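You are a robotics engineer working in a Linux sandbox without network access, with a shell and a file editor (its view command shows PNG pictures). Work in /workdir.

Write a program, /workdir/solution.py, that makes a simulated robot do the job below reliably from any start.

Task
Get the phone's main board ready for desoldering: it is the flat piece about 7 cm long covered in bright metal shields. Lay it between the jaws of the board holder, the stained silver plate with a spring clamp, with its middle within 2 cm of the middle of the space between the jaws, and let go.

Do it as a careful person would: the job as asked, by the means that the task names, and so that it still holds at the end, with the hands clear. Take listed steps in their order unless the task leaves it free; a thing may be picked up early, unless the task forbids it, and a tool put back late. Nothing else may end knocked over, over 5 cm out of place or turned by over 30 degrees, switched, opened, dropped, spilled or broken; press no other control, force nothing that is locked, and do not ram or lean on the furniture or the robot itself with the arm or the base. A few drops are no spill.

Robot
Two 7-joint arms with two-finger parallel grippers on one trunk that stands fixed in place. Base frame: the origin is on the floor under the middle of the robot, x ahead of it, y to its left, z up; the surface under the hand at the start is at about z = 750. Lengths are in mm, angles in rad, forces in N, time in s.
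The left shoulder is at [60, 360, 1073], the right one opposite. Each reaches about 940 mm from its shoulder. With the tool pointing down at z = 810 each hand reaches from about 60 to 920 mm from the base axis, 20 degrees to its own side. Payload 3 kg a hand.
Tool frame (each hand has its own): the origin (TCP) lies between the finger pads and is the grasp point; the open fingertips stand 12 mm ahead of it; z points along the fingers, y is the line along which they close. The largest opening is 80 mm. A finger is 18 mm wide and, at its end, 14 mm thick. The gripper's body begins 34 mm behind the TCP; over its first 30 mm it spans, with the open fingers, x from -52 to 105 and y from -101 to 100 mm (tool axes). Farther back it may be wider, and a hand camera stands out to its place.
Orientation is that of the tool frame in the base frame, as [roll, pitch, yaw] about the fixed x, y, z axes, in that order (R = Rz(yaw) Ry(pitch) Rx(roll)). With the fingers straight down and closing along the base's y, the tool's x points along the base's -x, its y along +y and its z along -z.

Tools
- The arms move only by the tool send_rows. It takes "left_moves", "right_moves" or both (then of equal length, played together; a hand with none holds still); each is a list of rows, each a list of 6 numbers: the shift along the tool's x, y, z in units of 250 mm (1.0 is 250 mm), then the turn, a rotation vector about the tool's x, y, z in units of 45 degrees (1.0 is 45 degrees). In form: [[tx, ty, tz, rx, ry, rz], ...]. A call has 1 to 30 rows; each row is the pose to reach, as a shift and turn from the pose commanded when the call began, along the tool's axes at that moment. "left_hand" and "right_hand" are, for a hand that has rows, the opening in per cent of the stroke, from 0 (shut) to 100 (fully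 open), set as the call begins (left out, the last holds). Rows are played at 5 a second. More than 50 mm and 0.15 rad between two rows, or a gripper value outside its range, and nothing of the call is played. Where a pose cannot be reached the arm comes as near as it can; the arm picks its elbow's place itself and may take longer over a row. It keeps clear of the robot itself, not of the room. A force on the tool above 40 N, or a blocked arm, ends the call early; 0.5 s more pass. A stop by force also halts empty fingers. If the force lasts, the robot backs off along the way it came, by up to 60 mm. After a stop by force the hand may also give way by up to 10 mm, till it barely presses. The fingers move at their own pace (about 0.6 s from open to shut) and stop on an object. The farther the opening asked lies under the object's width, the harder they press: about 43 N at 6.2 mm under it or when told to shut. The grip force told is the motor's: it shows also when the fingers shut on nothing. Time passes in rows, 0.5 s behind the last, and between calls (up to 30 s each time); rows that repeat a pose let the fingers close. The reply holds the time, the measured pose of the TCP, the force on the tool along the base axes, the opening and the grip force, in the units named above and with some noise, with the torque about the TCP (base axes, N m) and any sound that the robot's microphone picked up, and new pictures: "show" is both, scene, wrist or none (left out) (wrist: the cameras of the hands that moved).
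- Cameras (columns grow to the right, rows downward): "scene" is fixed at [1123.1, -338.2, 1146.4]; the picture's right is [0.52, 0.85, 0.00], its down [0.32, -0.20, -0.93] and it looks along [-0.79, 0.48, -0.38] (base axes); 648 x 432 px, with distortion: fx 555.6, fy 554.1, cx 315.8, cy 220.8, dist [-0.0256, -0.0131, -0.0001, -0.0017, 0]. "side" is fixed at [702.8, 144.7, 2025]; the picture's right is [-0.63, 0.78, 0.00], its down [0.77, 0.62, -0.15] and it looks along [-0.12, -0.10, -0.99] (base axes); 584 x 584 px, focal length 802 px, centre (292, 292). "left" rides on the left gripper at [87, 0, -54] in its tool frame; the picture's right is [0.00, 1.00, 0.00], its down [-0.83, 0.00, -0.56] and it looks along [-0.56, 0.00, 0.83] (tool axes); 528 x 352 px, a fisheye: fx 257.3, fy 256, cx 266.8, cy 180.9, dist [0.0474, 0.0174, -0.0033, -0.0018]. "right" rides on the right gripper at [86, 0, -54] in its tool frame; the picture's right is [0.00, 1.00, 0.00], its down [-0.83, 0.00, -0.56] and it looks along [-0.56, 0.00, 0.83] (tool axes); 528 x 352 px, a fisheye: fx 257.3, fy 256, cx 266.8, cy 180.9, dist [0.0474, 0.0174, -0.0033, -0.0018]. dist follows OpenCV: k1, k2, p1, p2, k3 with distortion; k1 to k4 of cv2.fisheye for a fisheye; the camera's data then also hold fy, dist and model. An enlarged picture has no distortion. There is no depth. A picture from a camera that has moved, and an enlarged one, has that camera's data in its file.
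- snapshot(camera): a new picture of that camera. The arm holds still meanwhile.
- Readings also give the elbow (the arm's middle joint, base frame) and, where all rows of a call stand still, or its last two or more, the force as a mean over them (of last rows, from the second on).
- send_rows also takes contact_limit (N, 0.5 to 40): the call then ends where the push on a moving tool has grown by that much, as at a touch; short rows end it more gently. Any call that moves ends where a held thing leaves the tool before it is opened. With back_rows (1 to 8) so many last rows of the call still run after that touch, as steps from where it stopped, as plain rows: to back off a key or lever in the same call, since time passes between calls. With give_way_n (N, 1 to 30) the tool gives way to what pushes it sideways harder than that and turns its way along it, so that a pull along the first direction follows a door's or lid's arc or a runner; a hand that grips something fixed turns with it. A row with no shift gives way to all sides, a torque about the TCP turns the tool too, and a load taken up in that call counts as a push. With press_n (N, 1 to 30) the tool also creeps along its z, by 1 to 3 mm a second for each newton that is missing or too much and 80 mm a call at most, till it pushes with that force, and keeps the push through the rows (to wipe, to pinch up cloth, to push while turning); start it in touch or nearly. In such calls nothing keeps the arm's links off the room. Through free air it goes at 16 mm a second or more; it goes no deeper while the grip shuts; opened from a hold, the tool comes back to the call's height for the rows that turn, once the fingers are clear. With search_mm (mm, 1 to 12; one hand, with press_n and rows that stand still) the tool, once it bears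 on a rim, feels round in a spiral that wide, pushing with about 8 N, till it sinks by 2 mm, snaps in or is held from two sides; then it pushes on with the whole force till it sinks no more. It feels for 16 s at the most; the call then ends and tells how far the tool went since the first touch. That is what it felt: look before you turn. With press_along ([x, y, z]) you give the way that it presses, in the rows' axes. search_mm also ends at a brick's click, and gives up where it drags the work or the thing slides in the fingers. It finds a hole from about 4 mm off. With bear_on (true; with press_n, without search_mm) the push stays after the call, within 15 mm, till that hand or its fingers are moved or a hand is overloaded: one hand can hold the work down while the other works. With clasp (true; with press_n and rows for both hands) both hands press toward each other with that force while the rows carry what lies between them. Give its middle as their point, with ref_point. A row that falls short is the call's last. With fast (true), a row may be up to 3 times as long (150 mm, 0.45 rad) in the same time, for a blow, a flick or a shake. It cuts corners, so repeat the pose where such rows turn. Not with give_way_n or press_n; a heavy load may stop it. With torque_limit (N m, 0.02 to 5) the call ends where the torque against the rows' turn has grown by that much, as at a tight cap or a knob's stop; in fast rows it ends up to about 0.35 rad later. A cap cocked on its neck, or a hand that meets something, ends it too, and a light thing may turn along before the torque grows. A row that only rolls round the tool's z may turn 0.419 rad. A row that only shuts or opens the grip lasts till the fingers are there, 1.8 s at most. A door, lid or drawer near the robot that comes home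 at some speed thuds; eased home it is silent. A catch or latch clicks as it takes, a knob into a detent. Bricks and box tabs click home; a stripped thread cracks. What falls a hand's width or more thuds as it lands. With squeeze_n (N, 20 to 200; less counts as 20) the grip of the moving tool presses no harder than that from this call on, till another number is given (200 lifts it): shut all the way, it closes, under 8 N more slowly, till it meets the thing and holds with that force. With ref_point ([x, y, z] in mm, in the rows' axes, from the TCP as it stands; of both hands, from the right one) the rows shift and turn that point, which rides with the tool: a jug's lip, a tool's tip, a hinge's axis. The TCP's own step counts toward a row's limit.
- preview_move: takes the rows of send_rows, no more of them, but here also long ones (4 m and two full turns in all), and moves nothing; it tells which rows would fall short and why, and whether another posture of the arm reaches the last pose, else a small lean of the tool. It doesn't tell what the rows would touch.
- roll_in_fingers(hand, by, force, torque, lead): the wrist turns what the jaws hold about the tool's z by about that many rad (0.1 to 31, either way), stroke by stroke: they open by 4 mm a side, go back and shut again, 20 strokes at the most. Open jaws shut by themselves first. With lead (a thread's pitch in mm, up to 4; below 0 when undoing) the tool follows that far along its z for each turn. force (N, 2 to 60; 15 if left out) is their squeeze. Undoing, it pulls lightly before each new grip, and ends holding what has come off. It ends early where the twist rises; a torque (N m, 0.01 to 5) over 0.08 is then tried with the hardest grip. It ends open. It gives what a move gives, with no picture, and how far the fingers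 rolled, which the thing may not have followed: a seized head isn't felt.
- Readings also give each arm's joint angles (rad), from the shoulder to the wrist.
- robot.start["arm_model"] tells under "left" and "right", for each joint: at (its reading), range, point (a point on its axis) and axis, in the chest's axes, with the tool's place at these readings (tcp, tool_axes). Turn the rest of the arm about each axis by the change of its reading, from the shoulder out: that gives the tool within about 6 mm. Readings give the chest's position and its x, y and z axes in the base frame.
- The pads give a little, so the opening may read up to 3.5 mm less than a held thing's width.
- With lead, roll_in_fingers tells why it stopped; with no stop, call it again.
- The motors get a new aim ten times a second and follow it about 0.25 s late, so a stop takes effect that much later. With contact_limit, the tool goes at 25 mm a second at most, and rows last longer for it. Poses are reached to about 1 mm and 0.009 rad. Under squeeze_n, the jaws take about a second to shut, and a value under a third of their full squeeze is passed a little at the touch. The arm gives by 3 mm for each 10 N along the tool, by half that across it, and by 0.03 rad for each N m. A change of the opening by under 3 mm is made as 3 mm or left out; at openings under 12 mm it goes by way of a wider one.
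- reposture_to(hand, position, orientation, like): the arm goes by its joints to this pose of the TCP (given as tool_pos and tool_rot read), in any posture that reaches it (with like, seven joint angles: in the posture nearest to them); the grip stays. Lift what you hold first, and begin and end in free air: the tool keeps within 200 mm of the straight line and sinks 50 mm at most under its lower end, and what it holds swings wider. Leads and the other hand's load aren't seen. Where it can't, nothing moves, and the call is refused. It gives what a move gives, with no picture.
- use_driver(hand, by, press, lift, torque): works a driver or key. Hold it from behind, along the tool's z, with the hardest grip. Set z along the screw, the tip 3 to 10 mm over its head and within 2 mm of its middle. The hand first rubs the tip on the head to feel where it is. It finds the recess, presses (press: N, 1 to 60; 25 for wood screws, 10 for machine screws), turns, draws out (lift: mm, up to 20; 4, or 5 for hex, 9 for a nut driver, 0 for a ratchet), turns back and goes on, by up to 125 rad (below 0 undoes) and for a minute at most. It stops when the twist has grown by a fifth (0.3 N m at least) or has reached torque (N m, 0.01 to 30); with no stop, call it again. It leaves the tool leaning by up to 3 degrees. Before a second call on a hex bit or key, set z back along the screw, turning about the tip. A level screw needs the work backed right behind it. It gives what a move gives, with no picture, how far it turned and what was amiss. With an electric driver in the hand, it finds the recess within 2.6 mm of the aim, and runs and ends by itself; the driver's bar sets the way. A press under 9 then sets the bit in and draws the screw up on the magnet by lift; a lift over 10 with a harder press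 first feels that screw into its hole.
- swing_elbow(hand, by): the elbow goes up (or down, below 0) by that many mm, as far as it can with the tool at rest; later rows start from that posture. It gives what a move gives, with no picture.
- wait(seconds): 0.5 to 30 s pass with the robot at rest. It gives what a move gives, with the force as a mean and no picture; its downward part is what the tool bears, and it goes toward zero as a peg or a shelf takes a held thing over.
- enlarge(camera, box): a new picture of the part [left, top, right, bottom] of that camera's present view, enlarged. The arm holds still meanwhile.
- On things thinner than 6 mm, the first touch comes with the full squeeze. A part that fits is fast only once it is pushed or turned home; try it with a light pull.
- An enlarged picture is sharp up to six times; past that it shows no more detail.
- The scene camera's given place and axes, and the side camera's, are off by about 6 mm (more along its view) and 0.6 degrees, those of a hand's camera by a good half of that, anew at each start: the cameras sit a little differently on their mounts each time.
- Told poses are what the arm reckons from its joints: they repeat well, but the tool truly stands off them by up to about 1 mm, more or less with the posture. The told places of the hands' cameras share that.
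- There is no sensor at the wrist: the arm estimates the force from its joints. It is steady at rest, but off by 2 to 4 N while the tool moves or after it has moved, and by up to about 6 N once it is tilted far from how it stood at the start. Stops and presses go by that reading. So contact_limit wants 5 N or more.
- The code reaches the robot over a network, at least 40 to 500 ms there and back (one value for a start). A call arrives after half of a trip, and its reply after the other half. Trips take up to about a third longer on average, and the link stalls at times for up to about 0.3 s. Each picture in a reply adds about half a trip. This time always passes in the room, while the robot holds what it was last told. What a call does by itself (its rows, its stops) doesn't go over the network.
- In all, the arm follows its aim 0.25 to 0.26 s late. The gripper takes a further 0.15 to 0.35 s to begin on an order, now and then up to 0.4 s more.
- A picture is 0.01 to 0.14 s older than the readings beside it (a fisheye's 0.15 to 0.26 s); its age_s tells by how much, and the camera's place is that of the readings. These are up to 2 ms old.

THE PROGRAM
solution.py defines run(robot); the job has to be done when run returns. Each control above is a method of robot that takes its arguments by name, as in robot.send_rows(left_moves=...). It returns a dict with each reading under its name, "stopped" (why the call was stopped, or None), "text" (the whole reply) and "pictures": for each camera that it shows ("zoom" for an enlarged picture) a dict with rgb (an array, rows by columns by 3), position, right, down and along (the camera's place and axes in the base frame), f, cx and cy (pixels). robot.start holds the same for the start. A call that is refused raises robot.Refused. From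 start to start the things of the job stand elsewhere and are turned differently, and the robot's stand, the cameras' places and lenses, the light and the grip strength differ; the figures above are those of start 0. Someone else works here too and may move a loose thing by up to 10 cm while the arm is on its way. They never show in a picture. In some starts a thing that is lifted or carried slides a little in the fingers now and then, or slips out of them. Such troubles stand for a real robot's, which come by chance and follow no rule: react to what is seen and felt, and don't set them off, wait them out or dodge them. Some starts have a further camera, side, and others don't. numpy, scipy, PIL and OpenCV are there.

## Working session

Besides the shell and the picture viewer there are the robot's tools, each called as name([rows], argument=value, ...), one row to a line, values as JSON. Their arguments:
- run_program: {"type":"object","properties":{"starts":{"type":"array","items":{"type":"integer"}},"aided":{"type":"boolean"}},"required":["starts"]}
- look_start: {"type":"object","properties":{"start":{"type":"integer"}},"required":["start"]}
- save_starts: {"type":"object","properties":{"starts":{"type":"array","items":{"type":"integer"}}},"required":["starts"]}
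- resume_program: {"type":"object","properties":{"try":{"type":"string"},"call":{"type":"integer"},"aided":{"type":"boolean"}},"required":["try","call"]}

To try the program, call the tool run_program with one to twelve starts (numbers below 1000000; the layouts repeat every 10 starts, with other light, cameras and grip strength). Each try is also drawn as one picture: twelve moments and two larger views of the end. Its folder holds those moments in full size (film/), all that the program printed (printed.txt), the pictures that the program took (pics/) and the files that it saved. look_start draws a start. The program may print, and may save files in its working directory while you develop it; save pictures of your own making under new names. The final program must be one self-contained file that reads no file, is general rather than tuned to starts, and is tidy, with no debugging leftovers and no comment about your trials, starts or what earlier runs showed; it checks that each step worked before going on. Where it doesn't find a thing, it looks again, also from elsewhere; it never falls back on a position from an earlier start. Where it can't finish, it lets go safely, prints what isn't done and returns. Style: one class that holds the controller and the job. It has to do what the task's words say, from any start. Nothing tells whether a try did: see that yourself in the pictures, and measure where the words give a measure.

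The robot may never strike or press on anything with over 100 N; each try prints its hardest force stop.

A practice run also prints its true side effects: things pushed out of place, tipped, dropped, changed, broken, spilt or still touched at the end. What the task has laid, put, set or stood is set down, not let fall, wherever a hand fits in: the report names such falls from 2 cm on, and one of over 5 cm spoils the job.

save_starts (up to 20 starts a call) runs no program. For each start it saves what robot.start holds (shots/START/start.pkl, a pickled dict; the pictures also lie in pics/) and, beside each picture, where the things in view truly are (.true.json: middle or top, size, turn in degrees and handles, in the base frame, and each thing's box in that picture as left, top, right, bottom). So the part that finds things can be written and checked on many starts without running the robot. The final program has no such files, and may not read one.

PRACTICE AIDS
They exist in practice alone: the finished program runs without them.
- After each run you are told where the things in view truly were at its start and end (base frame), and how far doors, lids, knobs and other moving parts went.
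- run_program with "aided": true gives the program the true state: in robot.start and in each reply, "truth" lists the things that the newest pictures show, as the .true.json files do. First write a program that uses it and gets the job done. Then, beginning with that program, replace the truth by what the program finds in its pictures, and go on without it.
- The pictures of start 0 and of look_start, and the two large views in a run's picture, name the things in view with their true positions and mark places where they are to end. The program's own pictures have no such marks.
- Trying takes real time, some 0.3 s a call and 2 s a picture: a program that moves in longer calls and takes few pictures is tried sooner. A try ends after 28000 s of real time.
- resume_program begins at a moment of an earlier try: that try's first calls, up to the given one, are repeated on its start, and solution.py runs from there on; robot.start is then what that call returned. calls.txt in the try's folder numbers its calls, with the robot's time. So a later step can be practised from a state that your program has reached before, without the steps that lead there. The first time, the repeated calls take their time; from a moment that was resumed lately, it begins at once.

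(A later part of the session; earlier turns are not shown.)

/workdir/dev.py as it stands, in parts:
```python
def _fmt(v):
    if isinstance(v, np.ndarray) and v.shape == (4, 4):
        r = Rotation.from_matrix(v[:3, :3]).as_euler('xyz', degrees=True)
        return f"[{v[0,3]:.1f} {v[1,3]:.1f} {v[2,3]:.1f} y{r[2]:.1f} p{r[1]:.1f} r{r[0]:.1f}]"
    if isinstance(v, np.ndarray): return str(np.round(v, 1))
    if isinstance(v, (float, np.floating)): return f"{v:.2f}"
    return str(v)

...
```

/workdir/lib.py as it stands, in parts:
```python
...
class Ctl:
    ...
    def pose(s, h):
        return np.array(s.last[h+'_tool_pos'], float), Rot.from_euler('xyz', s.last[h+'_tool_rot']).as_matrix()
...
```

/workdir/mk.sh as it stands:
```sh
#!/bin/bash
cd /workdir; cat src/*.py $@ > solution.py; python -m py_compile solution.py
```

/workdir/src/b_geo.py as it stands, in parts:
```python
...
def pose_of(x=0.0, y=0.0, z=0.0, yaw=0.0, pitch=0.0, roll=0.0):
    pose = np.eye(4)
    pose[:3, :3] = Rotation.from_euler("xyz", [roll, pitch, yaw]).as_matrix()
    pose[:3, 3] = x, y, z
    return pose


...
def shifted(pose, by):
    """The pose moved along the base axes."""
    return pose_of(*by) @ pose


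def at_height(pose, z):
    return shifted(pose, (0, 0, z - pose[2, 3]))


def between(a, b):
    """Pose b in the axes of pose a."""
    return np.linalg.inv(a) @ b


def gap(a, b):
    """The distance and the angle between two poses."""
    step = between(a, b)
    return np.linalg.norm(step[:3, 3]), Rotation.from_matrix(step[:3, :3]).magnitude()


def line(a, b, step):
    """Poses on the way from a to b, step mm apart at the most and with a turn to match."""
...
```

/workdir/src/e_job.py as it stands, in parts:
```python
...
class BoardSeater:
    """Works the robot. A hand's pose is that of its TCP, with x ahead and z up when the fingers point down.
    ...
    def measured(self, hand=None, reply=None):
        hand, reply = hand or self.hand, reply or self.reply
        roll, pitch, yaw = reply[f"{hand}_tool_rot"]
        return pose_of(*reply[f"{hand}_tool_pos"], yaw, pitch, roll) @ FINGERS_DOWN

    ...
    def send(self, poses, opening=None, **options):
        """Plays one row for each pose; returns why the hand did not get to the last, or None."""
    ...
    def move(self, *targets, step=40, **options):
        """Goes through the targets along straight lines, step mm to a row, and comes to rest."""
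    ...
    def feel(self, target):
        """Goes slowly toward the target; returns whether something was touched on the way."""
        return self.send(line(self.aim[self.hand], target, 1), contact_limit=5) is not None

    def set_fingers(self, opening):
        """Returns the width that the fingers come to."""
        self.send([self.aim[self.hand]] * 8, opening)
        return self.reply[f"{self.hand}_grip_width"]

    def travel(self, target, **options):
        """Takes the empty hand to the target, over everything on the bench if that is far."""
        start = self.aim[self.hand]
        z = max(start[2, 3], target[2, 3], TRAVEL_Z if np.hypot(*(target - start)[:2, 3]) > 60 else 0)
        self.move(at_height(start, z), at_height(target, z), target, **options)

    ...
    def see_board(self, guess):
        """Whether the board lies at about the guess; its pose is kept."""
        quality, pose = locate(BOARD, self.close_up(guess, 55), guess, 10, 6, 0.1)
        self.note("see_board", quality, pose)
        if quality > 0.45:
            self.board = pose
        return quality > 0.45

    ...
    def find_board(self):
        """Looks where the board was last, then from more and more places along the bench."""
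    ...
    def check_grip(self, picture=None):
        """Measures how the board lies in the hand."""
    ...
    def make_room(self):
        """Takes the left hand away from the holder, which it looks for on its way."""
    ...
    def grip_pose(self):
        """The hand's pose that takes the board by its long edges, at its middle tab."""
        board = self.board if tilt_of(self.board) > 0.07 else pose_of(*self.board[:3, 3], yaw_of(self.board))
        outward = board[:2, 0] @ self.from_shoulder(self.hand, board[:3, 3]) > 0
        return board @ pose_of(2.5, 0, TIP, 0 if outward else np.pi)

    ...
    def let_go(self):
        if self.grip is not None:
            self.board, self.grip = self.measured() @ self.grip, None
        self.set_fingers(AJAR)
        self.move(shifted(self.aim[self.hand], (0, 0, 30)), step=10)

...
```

```bash
cd /workdir && cat > n.sh <<'E'
#!/bin/bash
# n.sh RUNDIR [pattern] [lines] [width]
grep -E "${2:-.}" /workdir/runs/$1/notes.txt | sed -E 's/the commanded pose[^[]*//; s/\(the readings are from after the stop\); //; s/the force on the tool changed by as much as was asked/touch/; s/the force on the tool passed its limit at//; s/stopped in //; s/ \((left|right) hand\)//; s/\.0([], ])/\1/g; s/ H\[.*//' | head -${3:-100} | cut -c1-${4:-150}
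E
echo 11; ./n.sh 012_start11 . 9; echo 13; ./n.sh 012_start13 'STOP|width|grip' 4; echo 12; ./n.sh 012_start12 'STOP|width|grip' 20;  echo 15; ./n.sh 012_start15 'STOP|width|grip' 6; echo 16;  ./n.sh 012_start16 'STOP|width|grip' 18
```

```text
11
3.3 l see_holder 0.89 [540.1 169.4 764.7 y25.6 p0.3 r0.2] 
9.5 r see_board 0.81 [593.5 -280.7 755.9 y0.1 p-0.3 r-0.4]  B[588, -278, 754] y-90 t0 [753, 756]
9.5 r rest [ 540.1 -246.6  753. ] 77.18 
14 r see_board 0.85 [593.6 -280.5 754.1 y0 p-0.1 r-0.6]  B[588, -278, 754] y-90 t0 [753, 756]
22 r STOP row 24: touch; [596.2 -279.9 765.4 y0 p0 r-0] [-2.6, 1, 3] 60.00 None 
23.3 r see_board 0.78 [593.6 -280.6 753.2 y-0 p-0.2 r-0.5]  B[588, -278, 754] y-90 t0 [753, 756]
24.9 r STOP row 1:  40 N [595.7 -279.6 765.4 y-0.1 p-0.1 r-0] [-0.6, 1.7, 0.4] 41.60 None 
24.9 r width 41.60 [595.7 -279.6 765.4 y-0.1 p-0.1 r-0]  B[588, -280, 754] y-90 t0 [753, 756]
24.9 r grip 0.76 [-1.7 -2.1 -12.3 y0.5 p-0.1 r-0.4]  B[588, -280, 754] y-90 t0 [753, 756]
13
20.7 r STOP row 26: touch; [586.1 -214.8 764.9 y0.1 p0.1 r-0] [-0.6, -0.4, 0.7] 60.00 None 
23.2 r STOP row 1:  40 N [585.9 -214.9 764.9 y0.1 p0.1 r0.1] [-2.3, 2.5, 2] 38.40 None 
23.2 r width 38.40 [585.9 -214.9 764.9 y0.1 p0.1 r0.1]  B[583, -215, 755] y-89 t2 [753, 758]
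23.2 r grip 0.74 [-2.7 3.5 -9.3 y1.1 p-0.1 r1.5]  B[583, -215, 755] y-89 t2 [753, 758]
12
22.6 r STOP row 23: touch; [613.1 -194.9 765.1 y-0 p0 r0] [1.8, 0.4, 2.6] 60.00 None 
27.3 r width 38.20 [612.7 -195.3 765.1 y-0 p0 r0]  B[607, -195, 754] y-90 t0 [753, 756]
27.3 r grip 0.75 [-2.2 0 -13.2 y0.5 p0.2 r-0.8]  B[607, -195, 754] y-90 t0 [753, 756]
29.7 r STOP row 7: the held thing left the tool; [612.2 -195.2 805 y-0 p0 r0] [0.7, 0.4, 3.1] 0.00 None 
44.4 r STOP row 12: touch; [612.3 -193 765.2 y4 p-0 r0] [0.3, 0.2, 3.1] 59.80 None 
49 r width 38.20 [612.6 -192.9 765.2 y4 p-0 r0]  B[607, -193, 755] y-86 t0 [754, 757]
49 r grip 0.75 [-2.9 0.1 -9.9 y0 p-0.1 r-0.6]  B[607, -193, 755] y-86 t0 [754, 757]
51.7 r grip 0.83 [-2.3 -0.2 -10.3 y0 p0.3 r-0.5]  B[606, -194, 795] y-86 t0 [794, 797]
59 r STOP row 13: touch; [569.5 -153.7 765.5 y0.2 p-0.3 r0.5] [-0.1, -0.1, 3.6] 38.20 None 
85.2 l STOP row 26: touch; [564 -154.2 765 y0 p0 r-0] [0.6, -0.5, 2.4] 60.00 None 
89.7 l width 38.10 [564.1 -154.3 765 y-0.1 p0 r0.1]  B[564, -155, 754] y-89 t0 [753, 756]
89.7 l grip 0.74 [-2.1 -1 -9.4 y0.7 p0.1 r0.1]  B[564, -155, 754] y-89 t0 [753, 756]
91.3 l STOP row 2:  40 N [563.8 -153.8 766.2 y-0.1 p0 r0.1] [1.8, -0.7, 2.2] 24.80 None 
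105.5 l STOP row 1:  40 N [564.7 -159.1 765.1 y0.4 p0.3 r0.2] [1.2, -1.2, 1.2] 43.40 None 
105.5 l width 43.40 [564.7 -159.1 765.1 y0.4 p0.3 r0.2]  B[566, -160, 754] y-88 t0 [753, 756]
118.1 l STOP row 12: touch; [566 -160.3 765.2 y1.8 p-0.3 r-0.2] [0.5, -0.2, 2.7] 60.40 None 
122.7 l width 38.10 [566.5 -159.4 765.2 y2 p-0.2 r-0]  B[566, -160, 754] y-87 t0 [753, 756]
122.7 l grip 0.74 [-2.8 -0.3 -11.1 y0.8 p0.3 r0.4]  B[566, -160, 754] y-87 t0 [753, 756]
124.3 l STOP row 2:  40 N [566.2 -157.7 765.8 y2 p-0.3 r0.1] [0.8, -1.9, 1.5] 24.80 None 
138.8 l STOP row 1:  40 N [568.2 -164.4 766 y2.2 p0.1 r0.1] [2.8, 1.5, 3.1] 38.90 None 
15
32.7 r STOP row 15: touch; [588.1 -164 769.4 y1.7 p0.1 r-0] [-1.1, -1, -0.4] 60.00 None 
37.8 r width 0.00 [588 -164 768.6 y1.8 p0.2 r-0.1]  B[581, -168, 754] y-89 t0 [753, 756]
51.6 r STOP row 14: touch; [588.6 -164.9 769.3 y1.7 p0.2 r-0.1] [-0.9, -0.8, -0.6] 60.00 None 
56.8 r width 0.00 [588.2 -164.9 768.8 y1.3 p-0.4 r0.1]  B[581, -167, 754] y-89 t0 [753, 756]
70.3 r STOP row 10: touch; [588 -163.6 772.7 y1.3 p-0.3 r0.2] [-3.1, -1.5, -0.1] 60.40 None 
75.5 r width 0.00 [587.5 -163.7 772.5 y1.1 p-0.3 r0.3]  B[580, -173, 754] y-95 t0 [753, 756]
16
20.7 r STOP row 24:  40 N [607.9 -257.5 765.5 y0 p0 r-0] [0.6, 1.5, 0.9] 60.00 None 
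23.5 r STOP row 1:  40 N [608 -258 765.7 y0.1 p0.2 r0.1] [0.5, 0.3, 0.9] 56.30 None 
23.5 r width 56.30 [608 -258 765.7 y0.1 p0.2 r0.1]  B[609, -258, 755] y-90 t2 [753, 757]
37.5 r STOP row 24: touch; [607.6 -255.3 765.3 y-0.4 p-0.1 r0] [-1.4, 0.9, -0.3] 60.30 None 
41.9 r width 38.30 [607.4 -255.4 765.2 y-0.4 p-0.1 r0]  B[608, -255, 755] y-90 t0 [753, 756]
41.9 r grip 0.74 [-3.7 1.9 -10.5 y0.8 p-0.1 r-0.1]  B[608, -255, 755] y-90 t0 [753, 756]
44.3 r STOP row 7: the held thing left the tool; [606.8 -255.2 805.1 y-0.4 p-0.1 r0] [0.4, 1.8, -0.7] 28.10 None 
46.8 r grip 0.09 [-3.1 9.5 -10.8 y3.4 p-7.1 r2.9]  B[608, -252, 754] y-89 t0 [753, 756]
61.1 r STOP row 12: touch; [605.5 -251.8 765.4 y0.8 p0 r-0] [2.1, -0.7, 0] 59.70 None 
65.4 r width 38.00 [605.6 -251.7 765.4 y0.7 p0 r0]  B[608, -252, 755] y-88 t2 [753, 758]
65.4 r grip 0.73 [-2.2 -0.1 -10.4 y1.3 p-0.9 r2.1]  B[608, -252, 755] y-88 t2 [753, 758]
67.7 r STOP row 7: the held thing left the tool; [605.5 -252.6 804.2 y0.8 p0 r-0] [-0.1, 0, -3.8] 28.10 None 
70.2 r grip 0.06 [4 9.8 -11.4 y2.4 p-2 r-9.3]  B[609, -252, 754] y-88 t0 [753, 756]
87.5 r width 38.30 [607.4 -251.9 765.4 y2.2 p-0 r-0]  B[610, -252, 755] y-87 t1 [753, 756]
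87.5 r grip 0.76 [-2.6 -0.1 -11.1 y1.1 p-0.7 r0.6]  B[610, -252, 755] y-87 t1 [753, 756]
90 r grip 0.80 [-2 0.1 -10.9 y1.2 p-0.1 r1.2]  B[609, -252, 794] y-87 t1 [792, 796]
95.3 r grip 0.80 [-2.3 0.4 -11.1 y1.1 p-0.2 r1.2]  B[543, 154, 795] y-65 t7 [790, 800]
98 r grip 0.79 [-2 -0.1 -11.1 y1 p-0.1 r1.2]  B[538, 158, 785] y-64 t7 [780, 790]
```

```bash
cd /workdir && cat > x1.py <<'E'


def run(robot):
    s = BoardSeater(robot)
    s.make_room(); s.find_board()
    s.note = lambda *a: None
    def tb():
        for x in s.reply['truth']:
            if x['name'] == 'phone main board': return f"t{x['tilt']} {x['foot_top_z']}"
    out = open('x.txt', 'w')
    home = None
    for dz, yoff, op, sq in TRIALS:
        try:
            s.travel(shifted(s.grip_pose(), (0, 0, 45)), opening=op)
            s.find_board(); s.travel(shifted(s.grip_pose(), (0, 0, 45)), opening=op); s.find_board()
            t = s.grip_pose() @ pose_of(0, yoff if s.grip_pose()[:2,0] @ s.board[:2,0] > 0 else -yoff)
            s.move(at_height(t, 770), step=10)
            r = s.send(line(s.aim[s.hand], at_height(t, 760), 1), contact_limit=5)
            z0 = s.measured()[2, 3]
            s.move(shifted(s.aim[s.hand], (0, 0, -1)))
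            z1 = s.measured()[2, 3]; zs = []
            s.move(at_height(s.aim[s.hand], z1 + dz))
            for _ in range(5):
                zs.append(round(s.measured()[2, 3] - z1, 1))
                e = z1 + dz - s.measured()[2, 3]
                if abs(e) < 0.16: break
                s.move(shifted(s.aim[s.hand], (0, 0, e)))
            s.see_board(s.board)
            r2 = s.send([s.aim[s.hand]] * 9, 0, squeeze_n=sq)
            w = s.reply['right_grip_width']
            msg = f"dz {dz} y {yoff} sq {sq}: {'40N' if '40 N' in r else ''} z0 {z0:.1f} z1 {z1:.1f} {zs} -> {s.measured()[2,3]-z1:.1f} w {w} F {s.reply['right_grasp_force']} {'STOP' if r2 else ''} {tb()}"
            s.grip = between(s.measured(), s.board)
            p = s.aim[s.hand]
            try:
                s.move(shifted(p, (0, 0, 15)), step=5); s.check_grip(); msg += ' ' + _fmt(s.grip)
                s.move(shifted(p, (0, 0, 40)), shifted(p, (-40, -40, 40)), shifted(p, (0, 0, 40)), step=30)
                s.check_grip(); msg += f" {_fmt(s.grip)} w {s.reply['right_grip_width']}"
                s.move(shifted(p, (0, 0, 5)), step=10); s.feel(shifted(p, (0, 0, -3)))
            except RuntimeError as e:
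                msg += ' LOST ' + str(e)[:50]
            s.let_go()
            s.find_board()
        except RuntimeError as e:
            msg = 'ERR ' + str(e)[:80]
        print(msg, file=out, flush=True)
TRIALS = [(dz, y, 75, sq) for sq in (200, 20) for dz, y in ((0.2, 0), (0.5, 0), (0.8, 0), (1.2, 6), (1.5, 6), (1.9, 6))]
E
./mk.sh dev.py x1.py
```

```text
(no output)
```

run_program(starts=[7,16], aided=true)

```text
start 7: the program ran to its end; ended at 435 s after 266 calls; force stops 0; side effects: none; picture: runs/013_start7/film.png
truly, at the start (base frame, mm): phone main board middle [617.0, -266.0, 754.0], turned -90.0 degrees; holder jaws top [543.0, 215.0, 772.0], turned -64.0 degrees; ring light thumbscrew middle [538.0, 357.0, 971.0], turned to -0.0 degrees (shut 0.0, open 360.0); zoom knob middle [522.0, 377.0, 997.0], turned to 0.0 degrees (shut 0.0, open 270.0); focus knob middle [661.0, 324.0, 965.0], turned to -0.2 degrees (shut -300.0, open 300.0); microscope head middle [562.0, 400.0, 1048.0], slid to -0.0 (shut -20.0, open 20.0); toothbrush middle [525.0, 67.0, 758.0], turned 129.0 degrees; holder jaw middle [569.0, 228.0, 771.0], slid to -3.0 (shut -3.0, open 8.0); board holder middle [560.0, 223.0, 769.0], turned -64.0 degrees; alcohol bottle cap middle [697.0, 12.0, 868.0], turned -138.0 degrees; soldering iron middle [471.0, 255.0, 764.0], turned 180.0 degrees; crumpled tissue middle [600.0, 90.0, 760.0]; copper wick end middle [550.0, 256.0, 765.0], turned to 0.0 degrees (shut -60.0, open 60.0); used wick piece middle [551.0, 36.0, 753.0], turned -90.0 degrees; copper wick middle middle [540.0, 269.0, 764.0], turned to 0.2 degrees (shut -60.0, open 60.0); copper wick root middle [528.0, 281.0, 763.0], turned to 2.2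 degrees (shut -60.0, open 60.0)
truly, at the end (base frame, mm): phone main board middle [619.0, -286.0, 754.0], turned -87.0 degrees; holder jaws top [543.0, 215.0, 772.0], turned -64.0 degrees; steel dipping dish middle [705.0, -360.0, 764.0], turned -90.0 degrees; marker pen middle [703.0, -128.0, 757.0], turned -1.0 degrees; plastic pry pick middle [545.0, -100.0, 753.0], turned -90.0 degrees; opened phone middle [629.0, -82.0, 757.0], turned -91.0 degrees; phone battery middle [617.0, -80.0, 760.0], turned -91.0 degrees; stencil case middle [512.0, -100.0, 754.0], turned -90.0 degrees; preheating plate cord middle [831.0, -294.0, 766.0]; iron stand middle [785.0, -135.0, 772.0], turned -90.0 degrees; purple screwdriver middle [721.0, -97.0, 757.0], turned 2.0 degrees; marker pen cap middle [703.0, -78.0, 757.0], turned -1.0 degrees; tweezers arm middle [727.0, -89.0, 757.0], turned to -0.0 degrees (shut 0.0, open 3.0); tweezers middle [727.0, -82.0, 754.0], turned -177.0 degrees; earpiece speaker middle [554.0, -52.0, 754.0], turned -89.0 degrees; vibration motor middle [681.0, -43.0, 754.0], turned -90.0 degrees
truly, parts that move: ring light thumbscrew turns from 0 (shut) to 360 (open) degrees: -0 at the start, -0 to -0 on the way, -0 at the end; zoom knob turns from 0 (shut) to 270 (open) degrees: 0 at the start, 0 to 0 on the way, 0 at the end; focus knob turns from -300 (shut) to 300 (open) degrees: -0.2 at the start, -0.2 to -0.2 on the way, -0.2 at the end; microscope head slides from -20 (shut) to 20 (open) mm: -0 at the start, -0 to -0 on the way, -0 at the end; holder jaw slides from -3 (shut) to 8 (open) mm: -3 at the start, -3 to -3 on the way, -3 at the end; copper wick end turns from -60 (shut) to 60 (open) degrees: 0 at the start, 0 to 0 on the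 way, 0 at the end; copper wick middle turns from -60 (shut) to 60 (open) degrees: 0.2 at the start, 0.2 to 0.2 on the way, 0.2 at the end; copper wick root turns from -60 (shut) to 60 (open) degrees: 2.2 at the start, 2.2 to 2.2 on the way, 2.2 at the end

start 16: the program ran to its end; ended at 372 s after 252 calls; force stops 0; side effects: none; picture: runs/013_start16/film.png
truly, at the start (base frame, mm): phone main board middle [609.0, -259.0, 754.0], turned -90.0 degrees; holder jaws top [543.0, 165.0, 772.0], turned -64.0 degrees; ring light thumbscrew middle [538.0, 307.0, 971.0], turned to -0.0 degrees (shut 0.0, open 360.0); zoom knob middle [522.0, 327.0, 997.0], turned to 0.0 degrees (shut 0.0, open 270.0); microscope head middle [562.0, 350.0, 1048.0], slid to -0.0 (shut -20.0, open 20.0); focus knob middle [661.0, 274.0, 965.0], turned to -0.2 degrees (shut -300.0, open 300.0); soldering iron middle [471.0, 205.0, 764.0], turned 180.0 degrees; board holder middle [560.0, 173.0, 769.0], turned -64.0 degrees; holder jaw middle [569.0, 178.0, 771.0], slid to -3.0 (shut -3.0, open 8.0); solder wick spool middle [511.0, 255.0, 764.0], turned -90.0 degrees; solder paste jar middle [566.0, 270.0, 775.0], turned 10.0 degrees; toothbrush middle [525.0, 17.0, 758.0], turned 129.0 degrees; black screwdriver middle [644.0, 185.0, 768.0], turned -174.0 degrees; crumpled tissue middle [600.0, 40.0, 760.0]; glue tube cap middle [666.0, 176.0, 776.0], turned 174.0 degrees; green chip middle [608.0, 294.0, 761.0], turned -94.0 degrees
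truly, at the end (base frame, mm): phone main board middle [620.0, -235.0, 754.0], turned -88.0 degrees; holder jaws top [543.0, 165.0, 772.0], turned -64.0 degrees; marker pen middle [703.0, -178.0, 757.0], turned -1.0 degrees; opened phone middle [629.0, -132.0, 757.0], turned -91.0 degrees; phone battery middle [617.0, -130.0, 760.0], turned -91.0 degrees; plastic pry pick middle [545.0, -150.0, 753.0], turned -90.0 degrees; stencil case middle [512.0, -150.0, 754.0], turned -90.0 degrees; marker pen cap middle [703.0, -128.0, 757.0], turned -1.0 degrees; purple screwdriver middle [721.0, -147.0, 757.0], turned 2.0 degrees; tweezers arm middle [727.0, -139.0, 757.0], turned to -0.0 degrees (shut 0.0, open 3.0); earpiece speaker middle [554.0, -102.0, 754.0], turned -89.0 degrees; tweezers middle [727.0, -132.0, 754.0], turned -177.0 degrees; vibration motor middle [681.0, -93.0, 754.0], turned -90.0 degrees; flux syringe cap middle [529.0, -90.0, 762.0], turned 118.0 degrees; flux syringe middle [562.0, -72.0, 762.0], turned 118.0 degrees; iron stand middle [785.0, -185.0, 772.0], turned -90.0 degrees
truly, parts that move: ring light thumbscrew turns from 0 (shut) to 360 (open) degrees: -0 at the start, -0 to -0 on the way, -0 at the end; zoom knob turns from 0 (shut) to 270 (open) degrees: 0 at the start, 0 to 0 on the way, 0 at the end; microscope head slides from -20 (shut) to 20 (open) mm: -0 at the start, -0 to -0 on the way, -0 at the end; focus knob turns from -300 (shut) to 300 (open) degrees: -0.2 at the start, -0.2 to -0.2 on the way, -0.2 at the end; holder jaw slides from -3 (shut) to 8 (open) mm: -3 at the start, -3 to -3 on the way, -3 at the end; tweezers arm turns from 0 (shut) to 3 (open) degrees: -0 at the start, -0 to -0 on the way, -0 at the end
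```

```bash
cd /workdir && for s in 7 16; do sed -E 's/\.0([], ])/\1/g; s/stopped in //' runs/013_start$s/x.txt | cut -c1-210; done
```

```text
dz 0.2 y 0 sq 200:  z0 765.4 z1 765.3 [np.float64(0.1)] -> 0.1 w 38.3 F 29.9  t1 [753, 757] [-2 -1.6 -5.7 y0.4 p0.3 r-1.4] [-2.4 -1.6 -5.9 y0.4 p0.3 r-1.4] w 38.3
dz 0.5 y 0 sq 200:  z0 765.3 z1 765.3 [np.float64(0.1), np.float64(1.0), np.float64(-0.2), np.float64(1.1), np.float64(1.1)] -> 0.1 w 38.3 F 30.3  t1 [754, 757] [-2.1 -1.6 -5.5 y1.1 p0.6 r-0.8] [-2.1 -1.7 -5.5 
dz 0.8 y 0 sq 200:  z0 765 z1 765 [np.float64(1.3), np.float64(0.3), np.float64(1.4), np.float64(0.2), np.float64(1.5)] -> 0.4 w 38.3 F 30.1  t0 [753, 757] [-1.9 -1.4 -5.9 y0.3 p0.2 r-0.8] [-1.7 -1.4 -5.7 y0.3 
dz 1.2 y 6 sq 200:  z0 765.3 z1 765.2 [np.float64(1.1)] -> 1.4 w 25.3 F 29.9  t2 [753, 757] [-1.7 -7.9 -7.3 y0.2 p-0 r2.1] [-1.9 -7.8 -7 y0.1 p0 r2.1] w 25.3
dz 1.5 y 6 sq 200:  z0 765.2 z1 765.2 [np.float64(0.8), np.float64(2.0), np.float64(2.0), np.float64(0.9), np.float64(2.1)] -> 1.8 w 24.9 F 30.4  t13 [751, 763] [-3 -7.4 -5.8 y0.4 p-0.2 r12.2] [-3.2 -7.6 -5.6 y
dz 1.9 y 6 sq 200:  z0 765.2 z1 765.1 [np.float64(2.0)] -> 1.8 w 24.8 F 30.1  t0 [753, 756] [-2.1 -7.7 -7.8 y-0.5 p0.1 r-0.4] [-1.5 -8.5 -7.8 y-0.5 p0.3 r-0.2] w 24.8
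dz 0.2 y 0 sq 20:  z0 765.4 z1 765.3 [np.float64(0.1)] -> 0 w 38.5 F 18  t1 [753, 757] [-1.9 -1.5 -5.8 y0.4 p0.5 r-0.8] [-2.4 -1.4 -5.7 y0.4 p0.5 r-0.9] w 38.5
dz 0.5 y 0 sq 20:  z0 765.2 z1 765.1 [np.float64(0.1), np.float64(1.1), np.float64(0.0), np.float64(0.0), np.float64(1.3)] -> 0.3 w 38.5 F 17.7  t1 [753, 757] [-2.2 -1.4 -5.8 y0.6 p0.4 r-1.5] [-2.7 -0.9 -5.8 y0
dz 0.8 y 0 sq 20:  z0 765.1 z1 765 [np.float64(1.0), np.float64(1.0), np.float64(0.2), np.float64(1.2), np.float64(1.1)] -> 0.2 w 38.5 F 17.7  t2 [753, 757] [-1.8 -1.7 -5.8 y0.4 p-0 r-2] [-2.1 -1.7 -5.6 y0.4 p0
dz 1.2 y 6 sq 20:  z0 765.1 z1 765 [np.float64(1.2)] -> 1.6 w 25 F 17.3  t0 [753, 756] [-2 -7.6 -7.6 y-0.1 p0 r0.2] [-2.2 -7.7 -7.4 y-0.1 p-0 r0.1] w 25.0
dz 1.5 y 6 sq 20:  z0 765.1 z1 765 [np.float64(1.1), np.float64(2.3), np.float64(1.1), np.float64(1.1), np.float64(2.0)] -> 1.7 w 25 F 17.3  t2 [752, 757] [-2.1 -7.8 -7.9 y-0.2 p-0.3 r1.5] [-2.3 -7.9 -7.7 y-0.3
dz 1.9 y 6 sq 20:  z0 765.4 z1 765.3 [np.float64(1.9)] -> 1.9 w 25 F 17.6  t0 [753, 756] [-1.9 -7.9 -7.9 y-0.5 p0.3 r-0.5] [-2.4 -7.8 -7.9 y-0.5 p0.4 r-0.5] w 25.0
dz 0.2 y 0 sq 200:  z0 765.4 z1 765.3 [np.float64(0.0), np.float64(0.0), np.float64(0.0), np.float64(0.9), np.float64(0.0)] -> 0.1 w 38.3 F 34.8  t2 [753, 758] LOST row 5 (right hand): the held thing left
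dz 0.5 y 0 sq 200:  z0 765.3 z1 765.3 [np.float64(0.0), np.float64(1.0), np.float64(1.0), np.float64(-0.2), np.float64(1.0)] -> -0.1 w 38 F 35.1  t4 [753, 759] [-2.6 2 -9.4 y0.7 p-1.3 r3.8] [-3 1.9 -9.1 y0.8 p-
dz 0.8 y 0 sq 200:  z0 765.4 z1 765.4 [np.float64(0.9)] -> 1 w 24.6 F 35.5  t0 [753, 756] [-2.1 -4.3 -11.6 y-1 p0 r0.3] [-2.1 -4 -12.1 y-1 p0.1 r0.2] w 24.6
dz 1.2 y 6 sq 200:  z0 765.4 z1 765.3 [np.float64(1.1)] -> 1.3 w 24.6 F 34.9  t0 [753, 756] [-2 -4.1 -12.2 y0.2 p-0.2 r0.7] LOST row 7 (right hand): the held thing left
dz 1.5 y 6 sq 200:  z0 765.5 z1 765.4 [np.float64(0.8), np.float64(1.9), np.float64(1.9), np.float64(0.9), np.float64(2.2)] -> 1 w 24.6 F 35.5  t0 [753, 756] [-2.7 -4.2 -12.1 y-0.2 p-0.1 r0.5] [-3.1 -4.2 -11.6 
dz 1.9 y 6 sq 200:  z0 765.2 z1 765.2 [np.float64(1.8)] -> 3 w 0 F 26.7  t0 [753, 756] LOST the board is not seen in the hand
dz 0.2 y 0 sq 20:  z0 765.4 z1 765.3 [np.float64(0.0), np.float64(0.0), np.float64(0.1)] -> 0.2 w 38.3 F 20.9  t1 [753, 756] [-1.9 2.2 -10.8 y1.2 p-0.5 r0.8] [-1.6 1.8 -10.9 y1.1 p-0.4 r0.9] w 38.3
dz 0.5 y 0 sq 20:  z0 765.4 z1 765.4 [np.float64(0.0), np.float64(0.7), np.float64(0.7), np.float64(0.7), np.float64(0.3)] -> 0.3 w 38.6 F 17.2  t1 [753, 757] [-1.5 1.8 -10.9 y1.1 p-0.4 r1.2] [-1.9 2.1 -10.9 y1
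dz 0.8 y 0 sq 20:  z0 765.3 z1 765.3 [np.float64(1.0), np.float64(1.0), np.float64(-0.2), np.float64(0.9)] -> 1 w 24.9 F 20.5  t0 [753, 756] LOST row 3 (right hand): the held thing left
dz 1.2 y 6 sq 20:  z0 765.5 z1 765.4 [np.float64(0.8), np.float64(0.8), np.float64(1.8), np.float64(0.8), np.float64(1.9)] -> 1 w 24.9 F 19.7  t0 [753, 756] [-1.8 -4.2 -11.6 y0.3 p0.1 r0.1] [-2 -4.2 -12.1 y0.2 
dz 1.5 y 6 sq 20:  z0 765.3 z1 765.3 [np.float64(1.0), np.float64(2.1), np.float64(0.8), np.float64(1.9), np.float64(1.9)] -> 1.4 w 25.5 F 20.8  t2 [753, 757] [-2.4 -4.3 -11.6 y-0.1 p-0 r2.2] LOST row 7 (right 
dz 1.9 y 6 sq 20:  z0 765.5 z1 765.4 [np.float64(1.8)] -> 1.5 w 24.9 F 20.3  t0 [753, 756] LOST row 3 (right hand): the held thing left
```

```bash
cd /workdir && cat > x2.py <<'E'


def run(robot):
    s = BoardSeater(robot)
    s.make_room(); s.find_board()
    s.note = lambda *a: None
    out = open('x.txt', 'w')
    def grab(z=None):
        for _ in range(2):
            s.travel(shifted(s.grip_pose(), (0, 0, 45)), opening=75); s.find_board()
        t = s.grip_pose()
        if z is None:
            s.move(at_height(t, 770), step=10); s.feel(at_height(t, 760)); s.move(shifted(s.aim[s.hand], (0, 0, 0.3)))
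        else:
            s.move(at_height(t, z), step=5)
        s.see_board(s.board); w = s.set_fingers(0)
        s.grip = between(s.measured(), s.board); s.check_grip()
        return w
    def watch(tag, n, lift=40):
        p = s.aim[s.hand]; t0 = s.reply['time']; g = s.grip
        msg = f"{tag} {_fmt(g)}"
        try:
            s.move(shifted(p, (0, 0, lift)), step=10)
            for k in range(n):
                s.check_grip()
                d, a = gap(g, s.grip)
                if d > 1 or a > 0.03: msg += f" | {s.reply['time']-t0:.1f}s {_fmt(s.grip)}"; g = s.grip
                s.move(shifted(p, (0, -20 * (k % 2 == 0), lift)), step=10)
            msg += f" held {s.reply['time']-t0:.0f}s"
            s.move(shifted(p, (0, 0, 5)), step=10); s.feel(shifted(p, (0, 0, -3)))
        except RuntimeError as e:
            msg += f" LOST {s.reply['time']-t0:.1f}s w {s.reply['right_grip_width']} " + str(e)[11:18]
        print(msg, file=out, flush=True)
        s.let_go(); s.find_board()
    for i in range(6):
        watch(f'shallow {grab()}', 10)
E
./mk.sh dev.py x2.py
```

```text
(no output)
```

run_program(starts=[16,12], aided=true)

```text
start 16: the program ran to its end; ended at 216 s after 168 calls; force stops 0; side effects: none; picture: runs/014_start16/film.png
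truly, at the start (base frame, mm): phone main board middle [609.0, -259.0, 754.0], turned -90.0 degrees; holder jaws top [543.0, 165.0, 772.0], turned -64.0 degrees; ring light thumbscrew middle [538.0, 307.0, 971.0], turned to -0.0 degrees (shut 0.0, open 360.0); zoom knob middle [522.0, 327.0, 997.0], turned to 0.0 degrees (shut 0.0, open 270.0); microscope head middle [562.0, 350.0, 1048.0], slid to -0.0 (shut -20.0, open 20.0); focus knob middle [661.0, 274.0, 965.0], turned to -0.2 degrees (shut -300.0, open 300.0); soldering iron middle [471.0, 205.0, 764.0], turned 180.0 degrees; board holder middle [560.0, 173.0, 769.0], turned -64.0 degrees; holder jaw middle [569.0, 178.0, 771.0], slid to -3.0 (shut -3.0, open 8.0); solder wick spool middle [511.0, 255.0, 764.0], turned -90.0 degrees; solder paste jar middle [566.0, 270.0, 775.0], turned 10.0 degrees; toothbrush middle [525.0, 17.0, 758.0], turned 129.0 degrees; black screwdriver middle [644.0, 185.0, 768.0], turned -174.0 degrees; crumpled tissue middle [600.0, 40.0, 760.0]; glue tube cap middle [666.0, 176.0, 776.0], turned 174.0 degrees; green chip middle [608.0, 294.0, 761.0], turned -94.0 degrees
truly, at the end (base frame, mm): phone main board middle [631.0, -279.0, 754.0], turned -88.0 degrees; holder jaws top [543.0, 165.0, 772.0], turned -64.0 degrees; marker pen middle [703.0, -178.0, 757.0], turned -1.0 degrees; opened phone middle [629.0, -132.0, 757.0], turned -91.0 degrees; phone battery middle [617.0, -130.0, 760.0], turned -91.0 degrees; plastic pry pick middle [545.0, -150.0, 753.0], turned -90.0 degrees; steel dipping dish middle [705.0, -410.0, 764.0], turned -90.0 degrees; marker pen cap middle [703.0, -128.0, 757.0], turned -1.0 degrees; purple screwdriver middle [721.0, -147.0, 757.0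], turned 2.0 degrees; tweezers arm middle [727.0, -139.0, 757.0], turned to -0.0 degrees (shut 0.0, open 3.0); stencil case middle [512.0, -150.0, 754.0], turned -90.0 degrees; iron stand middle [785.0, -185.0, 772.0], turned -90.0 degrees; earpiece speaker middle [554.0, -102.0, 754.0], turned -89.0 degrees; vibration motor middle [681.0, -93.0, 754.0], turned -90.0 degrees; flux syringe cap middle [529.0, -90.0, 762.0], turned 118.0 degrees; preheating plate cord middle [831.0, -344.0, 766.0]
truly, parts that move: ring light thumbscrew turns from 0 (shut) to 360 (open) degrees: -0 at the start, -0 to -0 on the way, -0 at the end; zoom knob turns from 0 (shut) to 270 (open) degrees: 0 at the start, 0 to 0 on the way, 0 at the end; microscope head slides from -20 (shut) to 20 (open) mm: -0 at the start, -0 to -0 on the way, -0 at the end; focus knob turns from -300 (shut) to 300 (open) degrees: -0.2 at the start, -0.2 to -0.2 on the way, -0.2 at the end; holder jaw slides from -3 (shut) to 8 (open) mm: -3 at the start, -3 to -3 on the way, -3 at the end; tweezers arm turns from 0 (shut) to 3 (open) degrees: -0 at the start, -0 to -0 on the way, -0 at the end

start 12: the program ran to its end; ended at 270 s after 196 calls; force stops 0; side effects: none; picture: runs/014_start12/film.png
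truly, at the start (base frame, mm): phone main board middle [607.0, -195.0, 754.0], turned -90.0 degrees; holder jaws top [543.0, 265.0, 772.0], turned -64.0 degrees; focus knob middle [661.0, 374.0, 965.0], turned to -0.2 degrees (shut -300.0, open 300.0); ring light thumbscrew middle [538.0, 407.0, 971.0], turned to -0.0 degrees (shut 0.0, open 360.0); zoom knob middle [522.0, 427.0, 997.0], turned to 0.0 degrees (shut 0.0, open 270.0); microscope head middle [562.0, 450.0, 1048.0], slid to -0.0 (shut -20.0, open 20.0); stencil case middle [512.0, -50.0, 754.0], turned -90.0 degrees; plastic pry pick middle [545.0, -50.0, 753.0], turned -90.0 degrees; flux syringe cap middle [529.0, 10.0, 762.0], turned 118.0 degrees; holder jaw middle [569.0, 278.0, 771.0], slid to -3.0 (shut -3.0, open 8.0); earpiece speaker middle [554.0, -2.0, 754.0], turned -89.0 degrees; phone battery middle [617.0, -30.0, 760.0], turned -91.0 degrees; board holder middle [560.0, 273.0, 769.0], turned -64.0 degrees; grey screwdriver middle [528.0, 43.0, 761.0], turned 125.0 degrees; alcohol bottle cap middle [697.0, 62.0, 868.0], turned -138.0 degrees; opened phone middle [629.0, -32.0, 757.0], turned -91.0 degrees
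truly, at the end (base frame, mm): phone main board middle [616.0, -204.0, 754.0], turned -26.0 degrees; holder jaws top [543.0, 265.0, 772.0], turned -64.0 degrees; steel dipping dish middle [705.0, -310.0, 764.0], turned -90.0 degrees; marker pen middle [703.0, -78.0, 757.0], turned -1.0 degrees; opened phone middle [629.0, -32.0, 757.0], turned -91.0 degrees; plastic pry pick middle [545.0, -50.0, 753.0], turned -90.0 degrees; phone battery middle [617.0, -30.0, 760.0], turned -91.0 degrees; stencil case middle [512.0, -50.0, 754.0], turned -90.0 degrees; marker pen cap middle [703.0, -28.0, 757.0], turned -1.0 degrees; purple screwdriver middle [721.0, -47.0, 757.0], turned 2.0 degrees; tweezers arm middle [727.0, -39.0, 757.0], turned to -0.0 degrees (shut 0.0, open 3.0); iron stand middle [785.0, -85.0, 772.0], turned -90.0 degrees; earpiece speaker middle [554.0, -2.0, 754.0], turned -89.0 degrees; preheating plate cord middle [831.0, -244.0, 766.0]; vibration motor middle [681.0, 7.0, 754.0], turned -90.0 degrees; flux syringe cap middle [529.0, 10.0, 762.0], turned 118.0 degrees
truly, parts that move: focus knob turns from -300 (shut) to 300 (open) degrees: -0.2 at the start, -0.2 to -0.2 on the way, -0.2 at the end; ring light thumbscrew turns from 0 (shut) to 360 (open) degrees: -0 at the start, -0 to -0 on the way, -0 at the end; zoom knob turns from 0 (shut) to 270 (open) degrees: 0 at the start, 0 to 0 on the way, 0 at the end; microscope head slides from -20 (shut) to 20 (open) mm: -0 at the start, -0 to -0 on the way, -0 at the end; holder jaw slides from -3 (shut) to 8 (open) mm: -3 at the start, -3 to -3 on the way, -3 at the end; copper wick end turns from -60 (shut) to 60 (open) degrees: 0 at the start, 0 to 0 on the way, 0 at the end; copper wick root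 turns from -60 (shut) to 60 (open) degrees: 2.2 at the start, 2.2 to 2.2 on the way, 2.2 at the end; plate temperature dial turns from 0 (shut) to 270 (open) degrees: 0 at the start, 0 to 0 on the way, 0 at the end
```

```bash
cd /workdir; cat runs/014_start16/x.txt runs/014_start12/x.txt; cat x2.py; cat mk.sh; cat dev.py
```

```text
shallow 38.3 [-2.8 2.3 -10.3 y1.0 p-0.5 r1.7] held 22s
shallow 24.6 [-2.2 -4.6 -12.0 y-1.0 p0.2 r0.2] LOST 5.8s w 0.0 row 3 (
shallow 38.0 [-2.0 1.8 -10.5 y1.0 p-0.6 r1.9] LOST 1.6s w 0.0 row 3 (
shallow 38.0 [-2.3 2.0 -9.2 y1.0 p-1.9 r4.2] LOST 1.9s w 0.0 row 5 (
shallow 24.9 [-2.7 -4.1 -10.9 y0.1 p-0.8 r10.2] held 22s
shallow 24.9 [-2.8 -4.2 -10.8 y0.4 p-0.2 r10.7] held 24s
shallow 38.2 [-2.0 -0.2 -13.5 y0.5 p0.0 r-0.3] | 2.7s [-2.2 -6.8 -13.9 y0.3 p0.3 r1.8] held 26s
shallow 24.7 [-0.5 -6.4 -14.4 y-0.4 p0.2 r-0.6] held 26s
shallow 38.2 [-2.4 -0.3 -12.9 y0.4 p0.3 r-0.5] held 24s
shallow 24.5 [-1.9 -6.2 -14.4 y-0.1 p0.3 r0.1] LOST 11.6s w 0.0 row 4 (
shallow 38.2 [-1.7 0.1 -12.9 y0.2 p0.1 r-0.1] LOST 7.0s w 28.2 row 5 (
shallow 38.2 [-2.3 0.4 -12.5 y0.0 p0.1 r-0.3] held 26s


def run(robot):
    s = BoardSeater(robot)
    s.make_room(); s.find_board()
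    s.note = lambda *a: None
    out = open('x.txt', 'w')
    def grab(z=None):
        for _ in range(2):
            s.travel(shifted(s.grip_pose(), (0, 0, 45)), opening=75); s.find_board()
        t = s.grip_pose()
        if z is None:
            s.move(at_height(t, 770), step=10); s.feel(at_height(t, 760)); s.move(shifted(s.aim[s.hand], (0, 0, 0.3)))
        else:
            s.move(at_height(t, z), step=5)
        s.see_board(s.board); w = s.set_fingers(0)
        s.grip = between(s.measured(), s.board); s.check_grip()
        return w
    def watch(tag, n, lift=40):
        p = s.aim[s.hand]; t0 = s.reply['time']; g = s.grip
        msg = f"{tag} {_fmt(g)}"
        try:
            s.move(shifted(p, (0, 0, lift)), step=10)
            for k in range(n):
                s.check_grip()
                d, a = gap(g, s.grip)
                if d > 1 or a > 0.03: msg += f" | {s.reply['time']-t0:.1f}s {_fmt(s.grip)}"; g = s.grip
                s.move(shifted(p, (0, -20 * (k % 2 == 0), lift)), step=10)
            msg += f" held {s.reply['time']-t0:.0f}s"
            s.move(shifted(p, (0, 0, 5)), step=10); s.feel(shifted(p, (0, 0, -3)))
        except RuntimeError as e:
            msg += f" LOST {s.reply['time']-t0:.1f}s w {s.reply['right_grip_width']} " + str(e)[11:18]
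        print(msg, file=out, flush=True)
        s.let_go(); s.find_board()
    for i in range(6):
        watch(f'shallow {grab()}', 10)
#!/bin/bash
cd /workdir; cat src/*.py $@ > solution.py; python -m py_compile solution.py


def _fmt(v):
    if isinstance(v, np.ndarray) and v.shape == (4, 4):
        r = Rotation.from_matrix(v[:3, :3]).as_euler('xyz', degrees=True)
        return f"[{v[0,3]:.1f} {v[1,3]:.1f} {v[2,3]:.1f} y{r[2]:.1f} p{r[1]:.1f} r{r[0]:.1f}]"
    if isinstance(v, np.ndarray): return str(np.round(v, 1))
    if isinstance(v, (float, np.floating)): return f"{v:.2f}"
    return str(v)

def _note(self, *what):
    extra = ''
    t = self.reply.get('truth')
    if t and what[0] in ('lag', 'seated', 'width', 'grip', 'see_board'):
        for x in t:
            if x['name'] == 'phone main board': extra += f" B{x['centre']} y{x['yaw']} t{x['tilt']} {x['foot_top_z']}"
            if x['name'] == 'holder jaw': extra += f" jaw {x['now']}"
            if x['name'] == 'board holder': extra += f" H{x['centre']} y{x['yaw']}"
    with open('notes.txt', 'a') as f:
        print(f"{self.reply['time']:.1f} {self.hand[0]}", *map(_fmt, what), extra, file=f)
BoardSeater.note = _note
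_send = BoardSeater.send
def _send2(self, poses, opening=None, **o):
    r = _send(self, poses, opening, **o)
    if r: self.note('STOP', r, self.measured(), self.reply[self.hand + '_wrist_force'], self.reply[self.hand + '_grip_width'], self.reply.get('sound'))
    return r
BoardSeater.send = _send2
import pickle
_locate = locate
_n = [0]
def locate(model, picture, guess, *a):
    r = _locate(model, picture, guess, *a)
    if picture is not None:
        _n[0] += 1
        with open('locate.pkl', 'ab') as f:
            pickle.dump(('BOARD' if model is BOARD else 'HOLDER', {k: v for k, v in picture.items() if k != 'rgb'}, cv2.imencode('.png', picture['rgb'])[1], guess, a, r), f)
    return r
```

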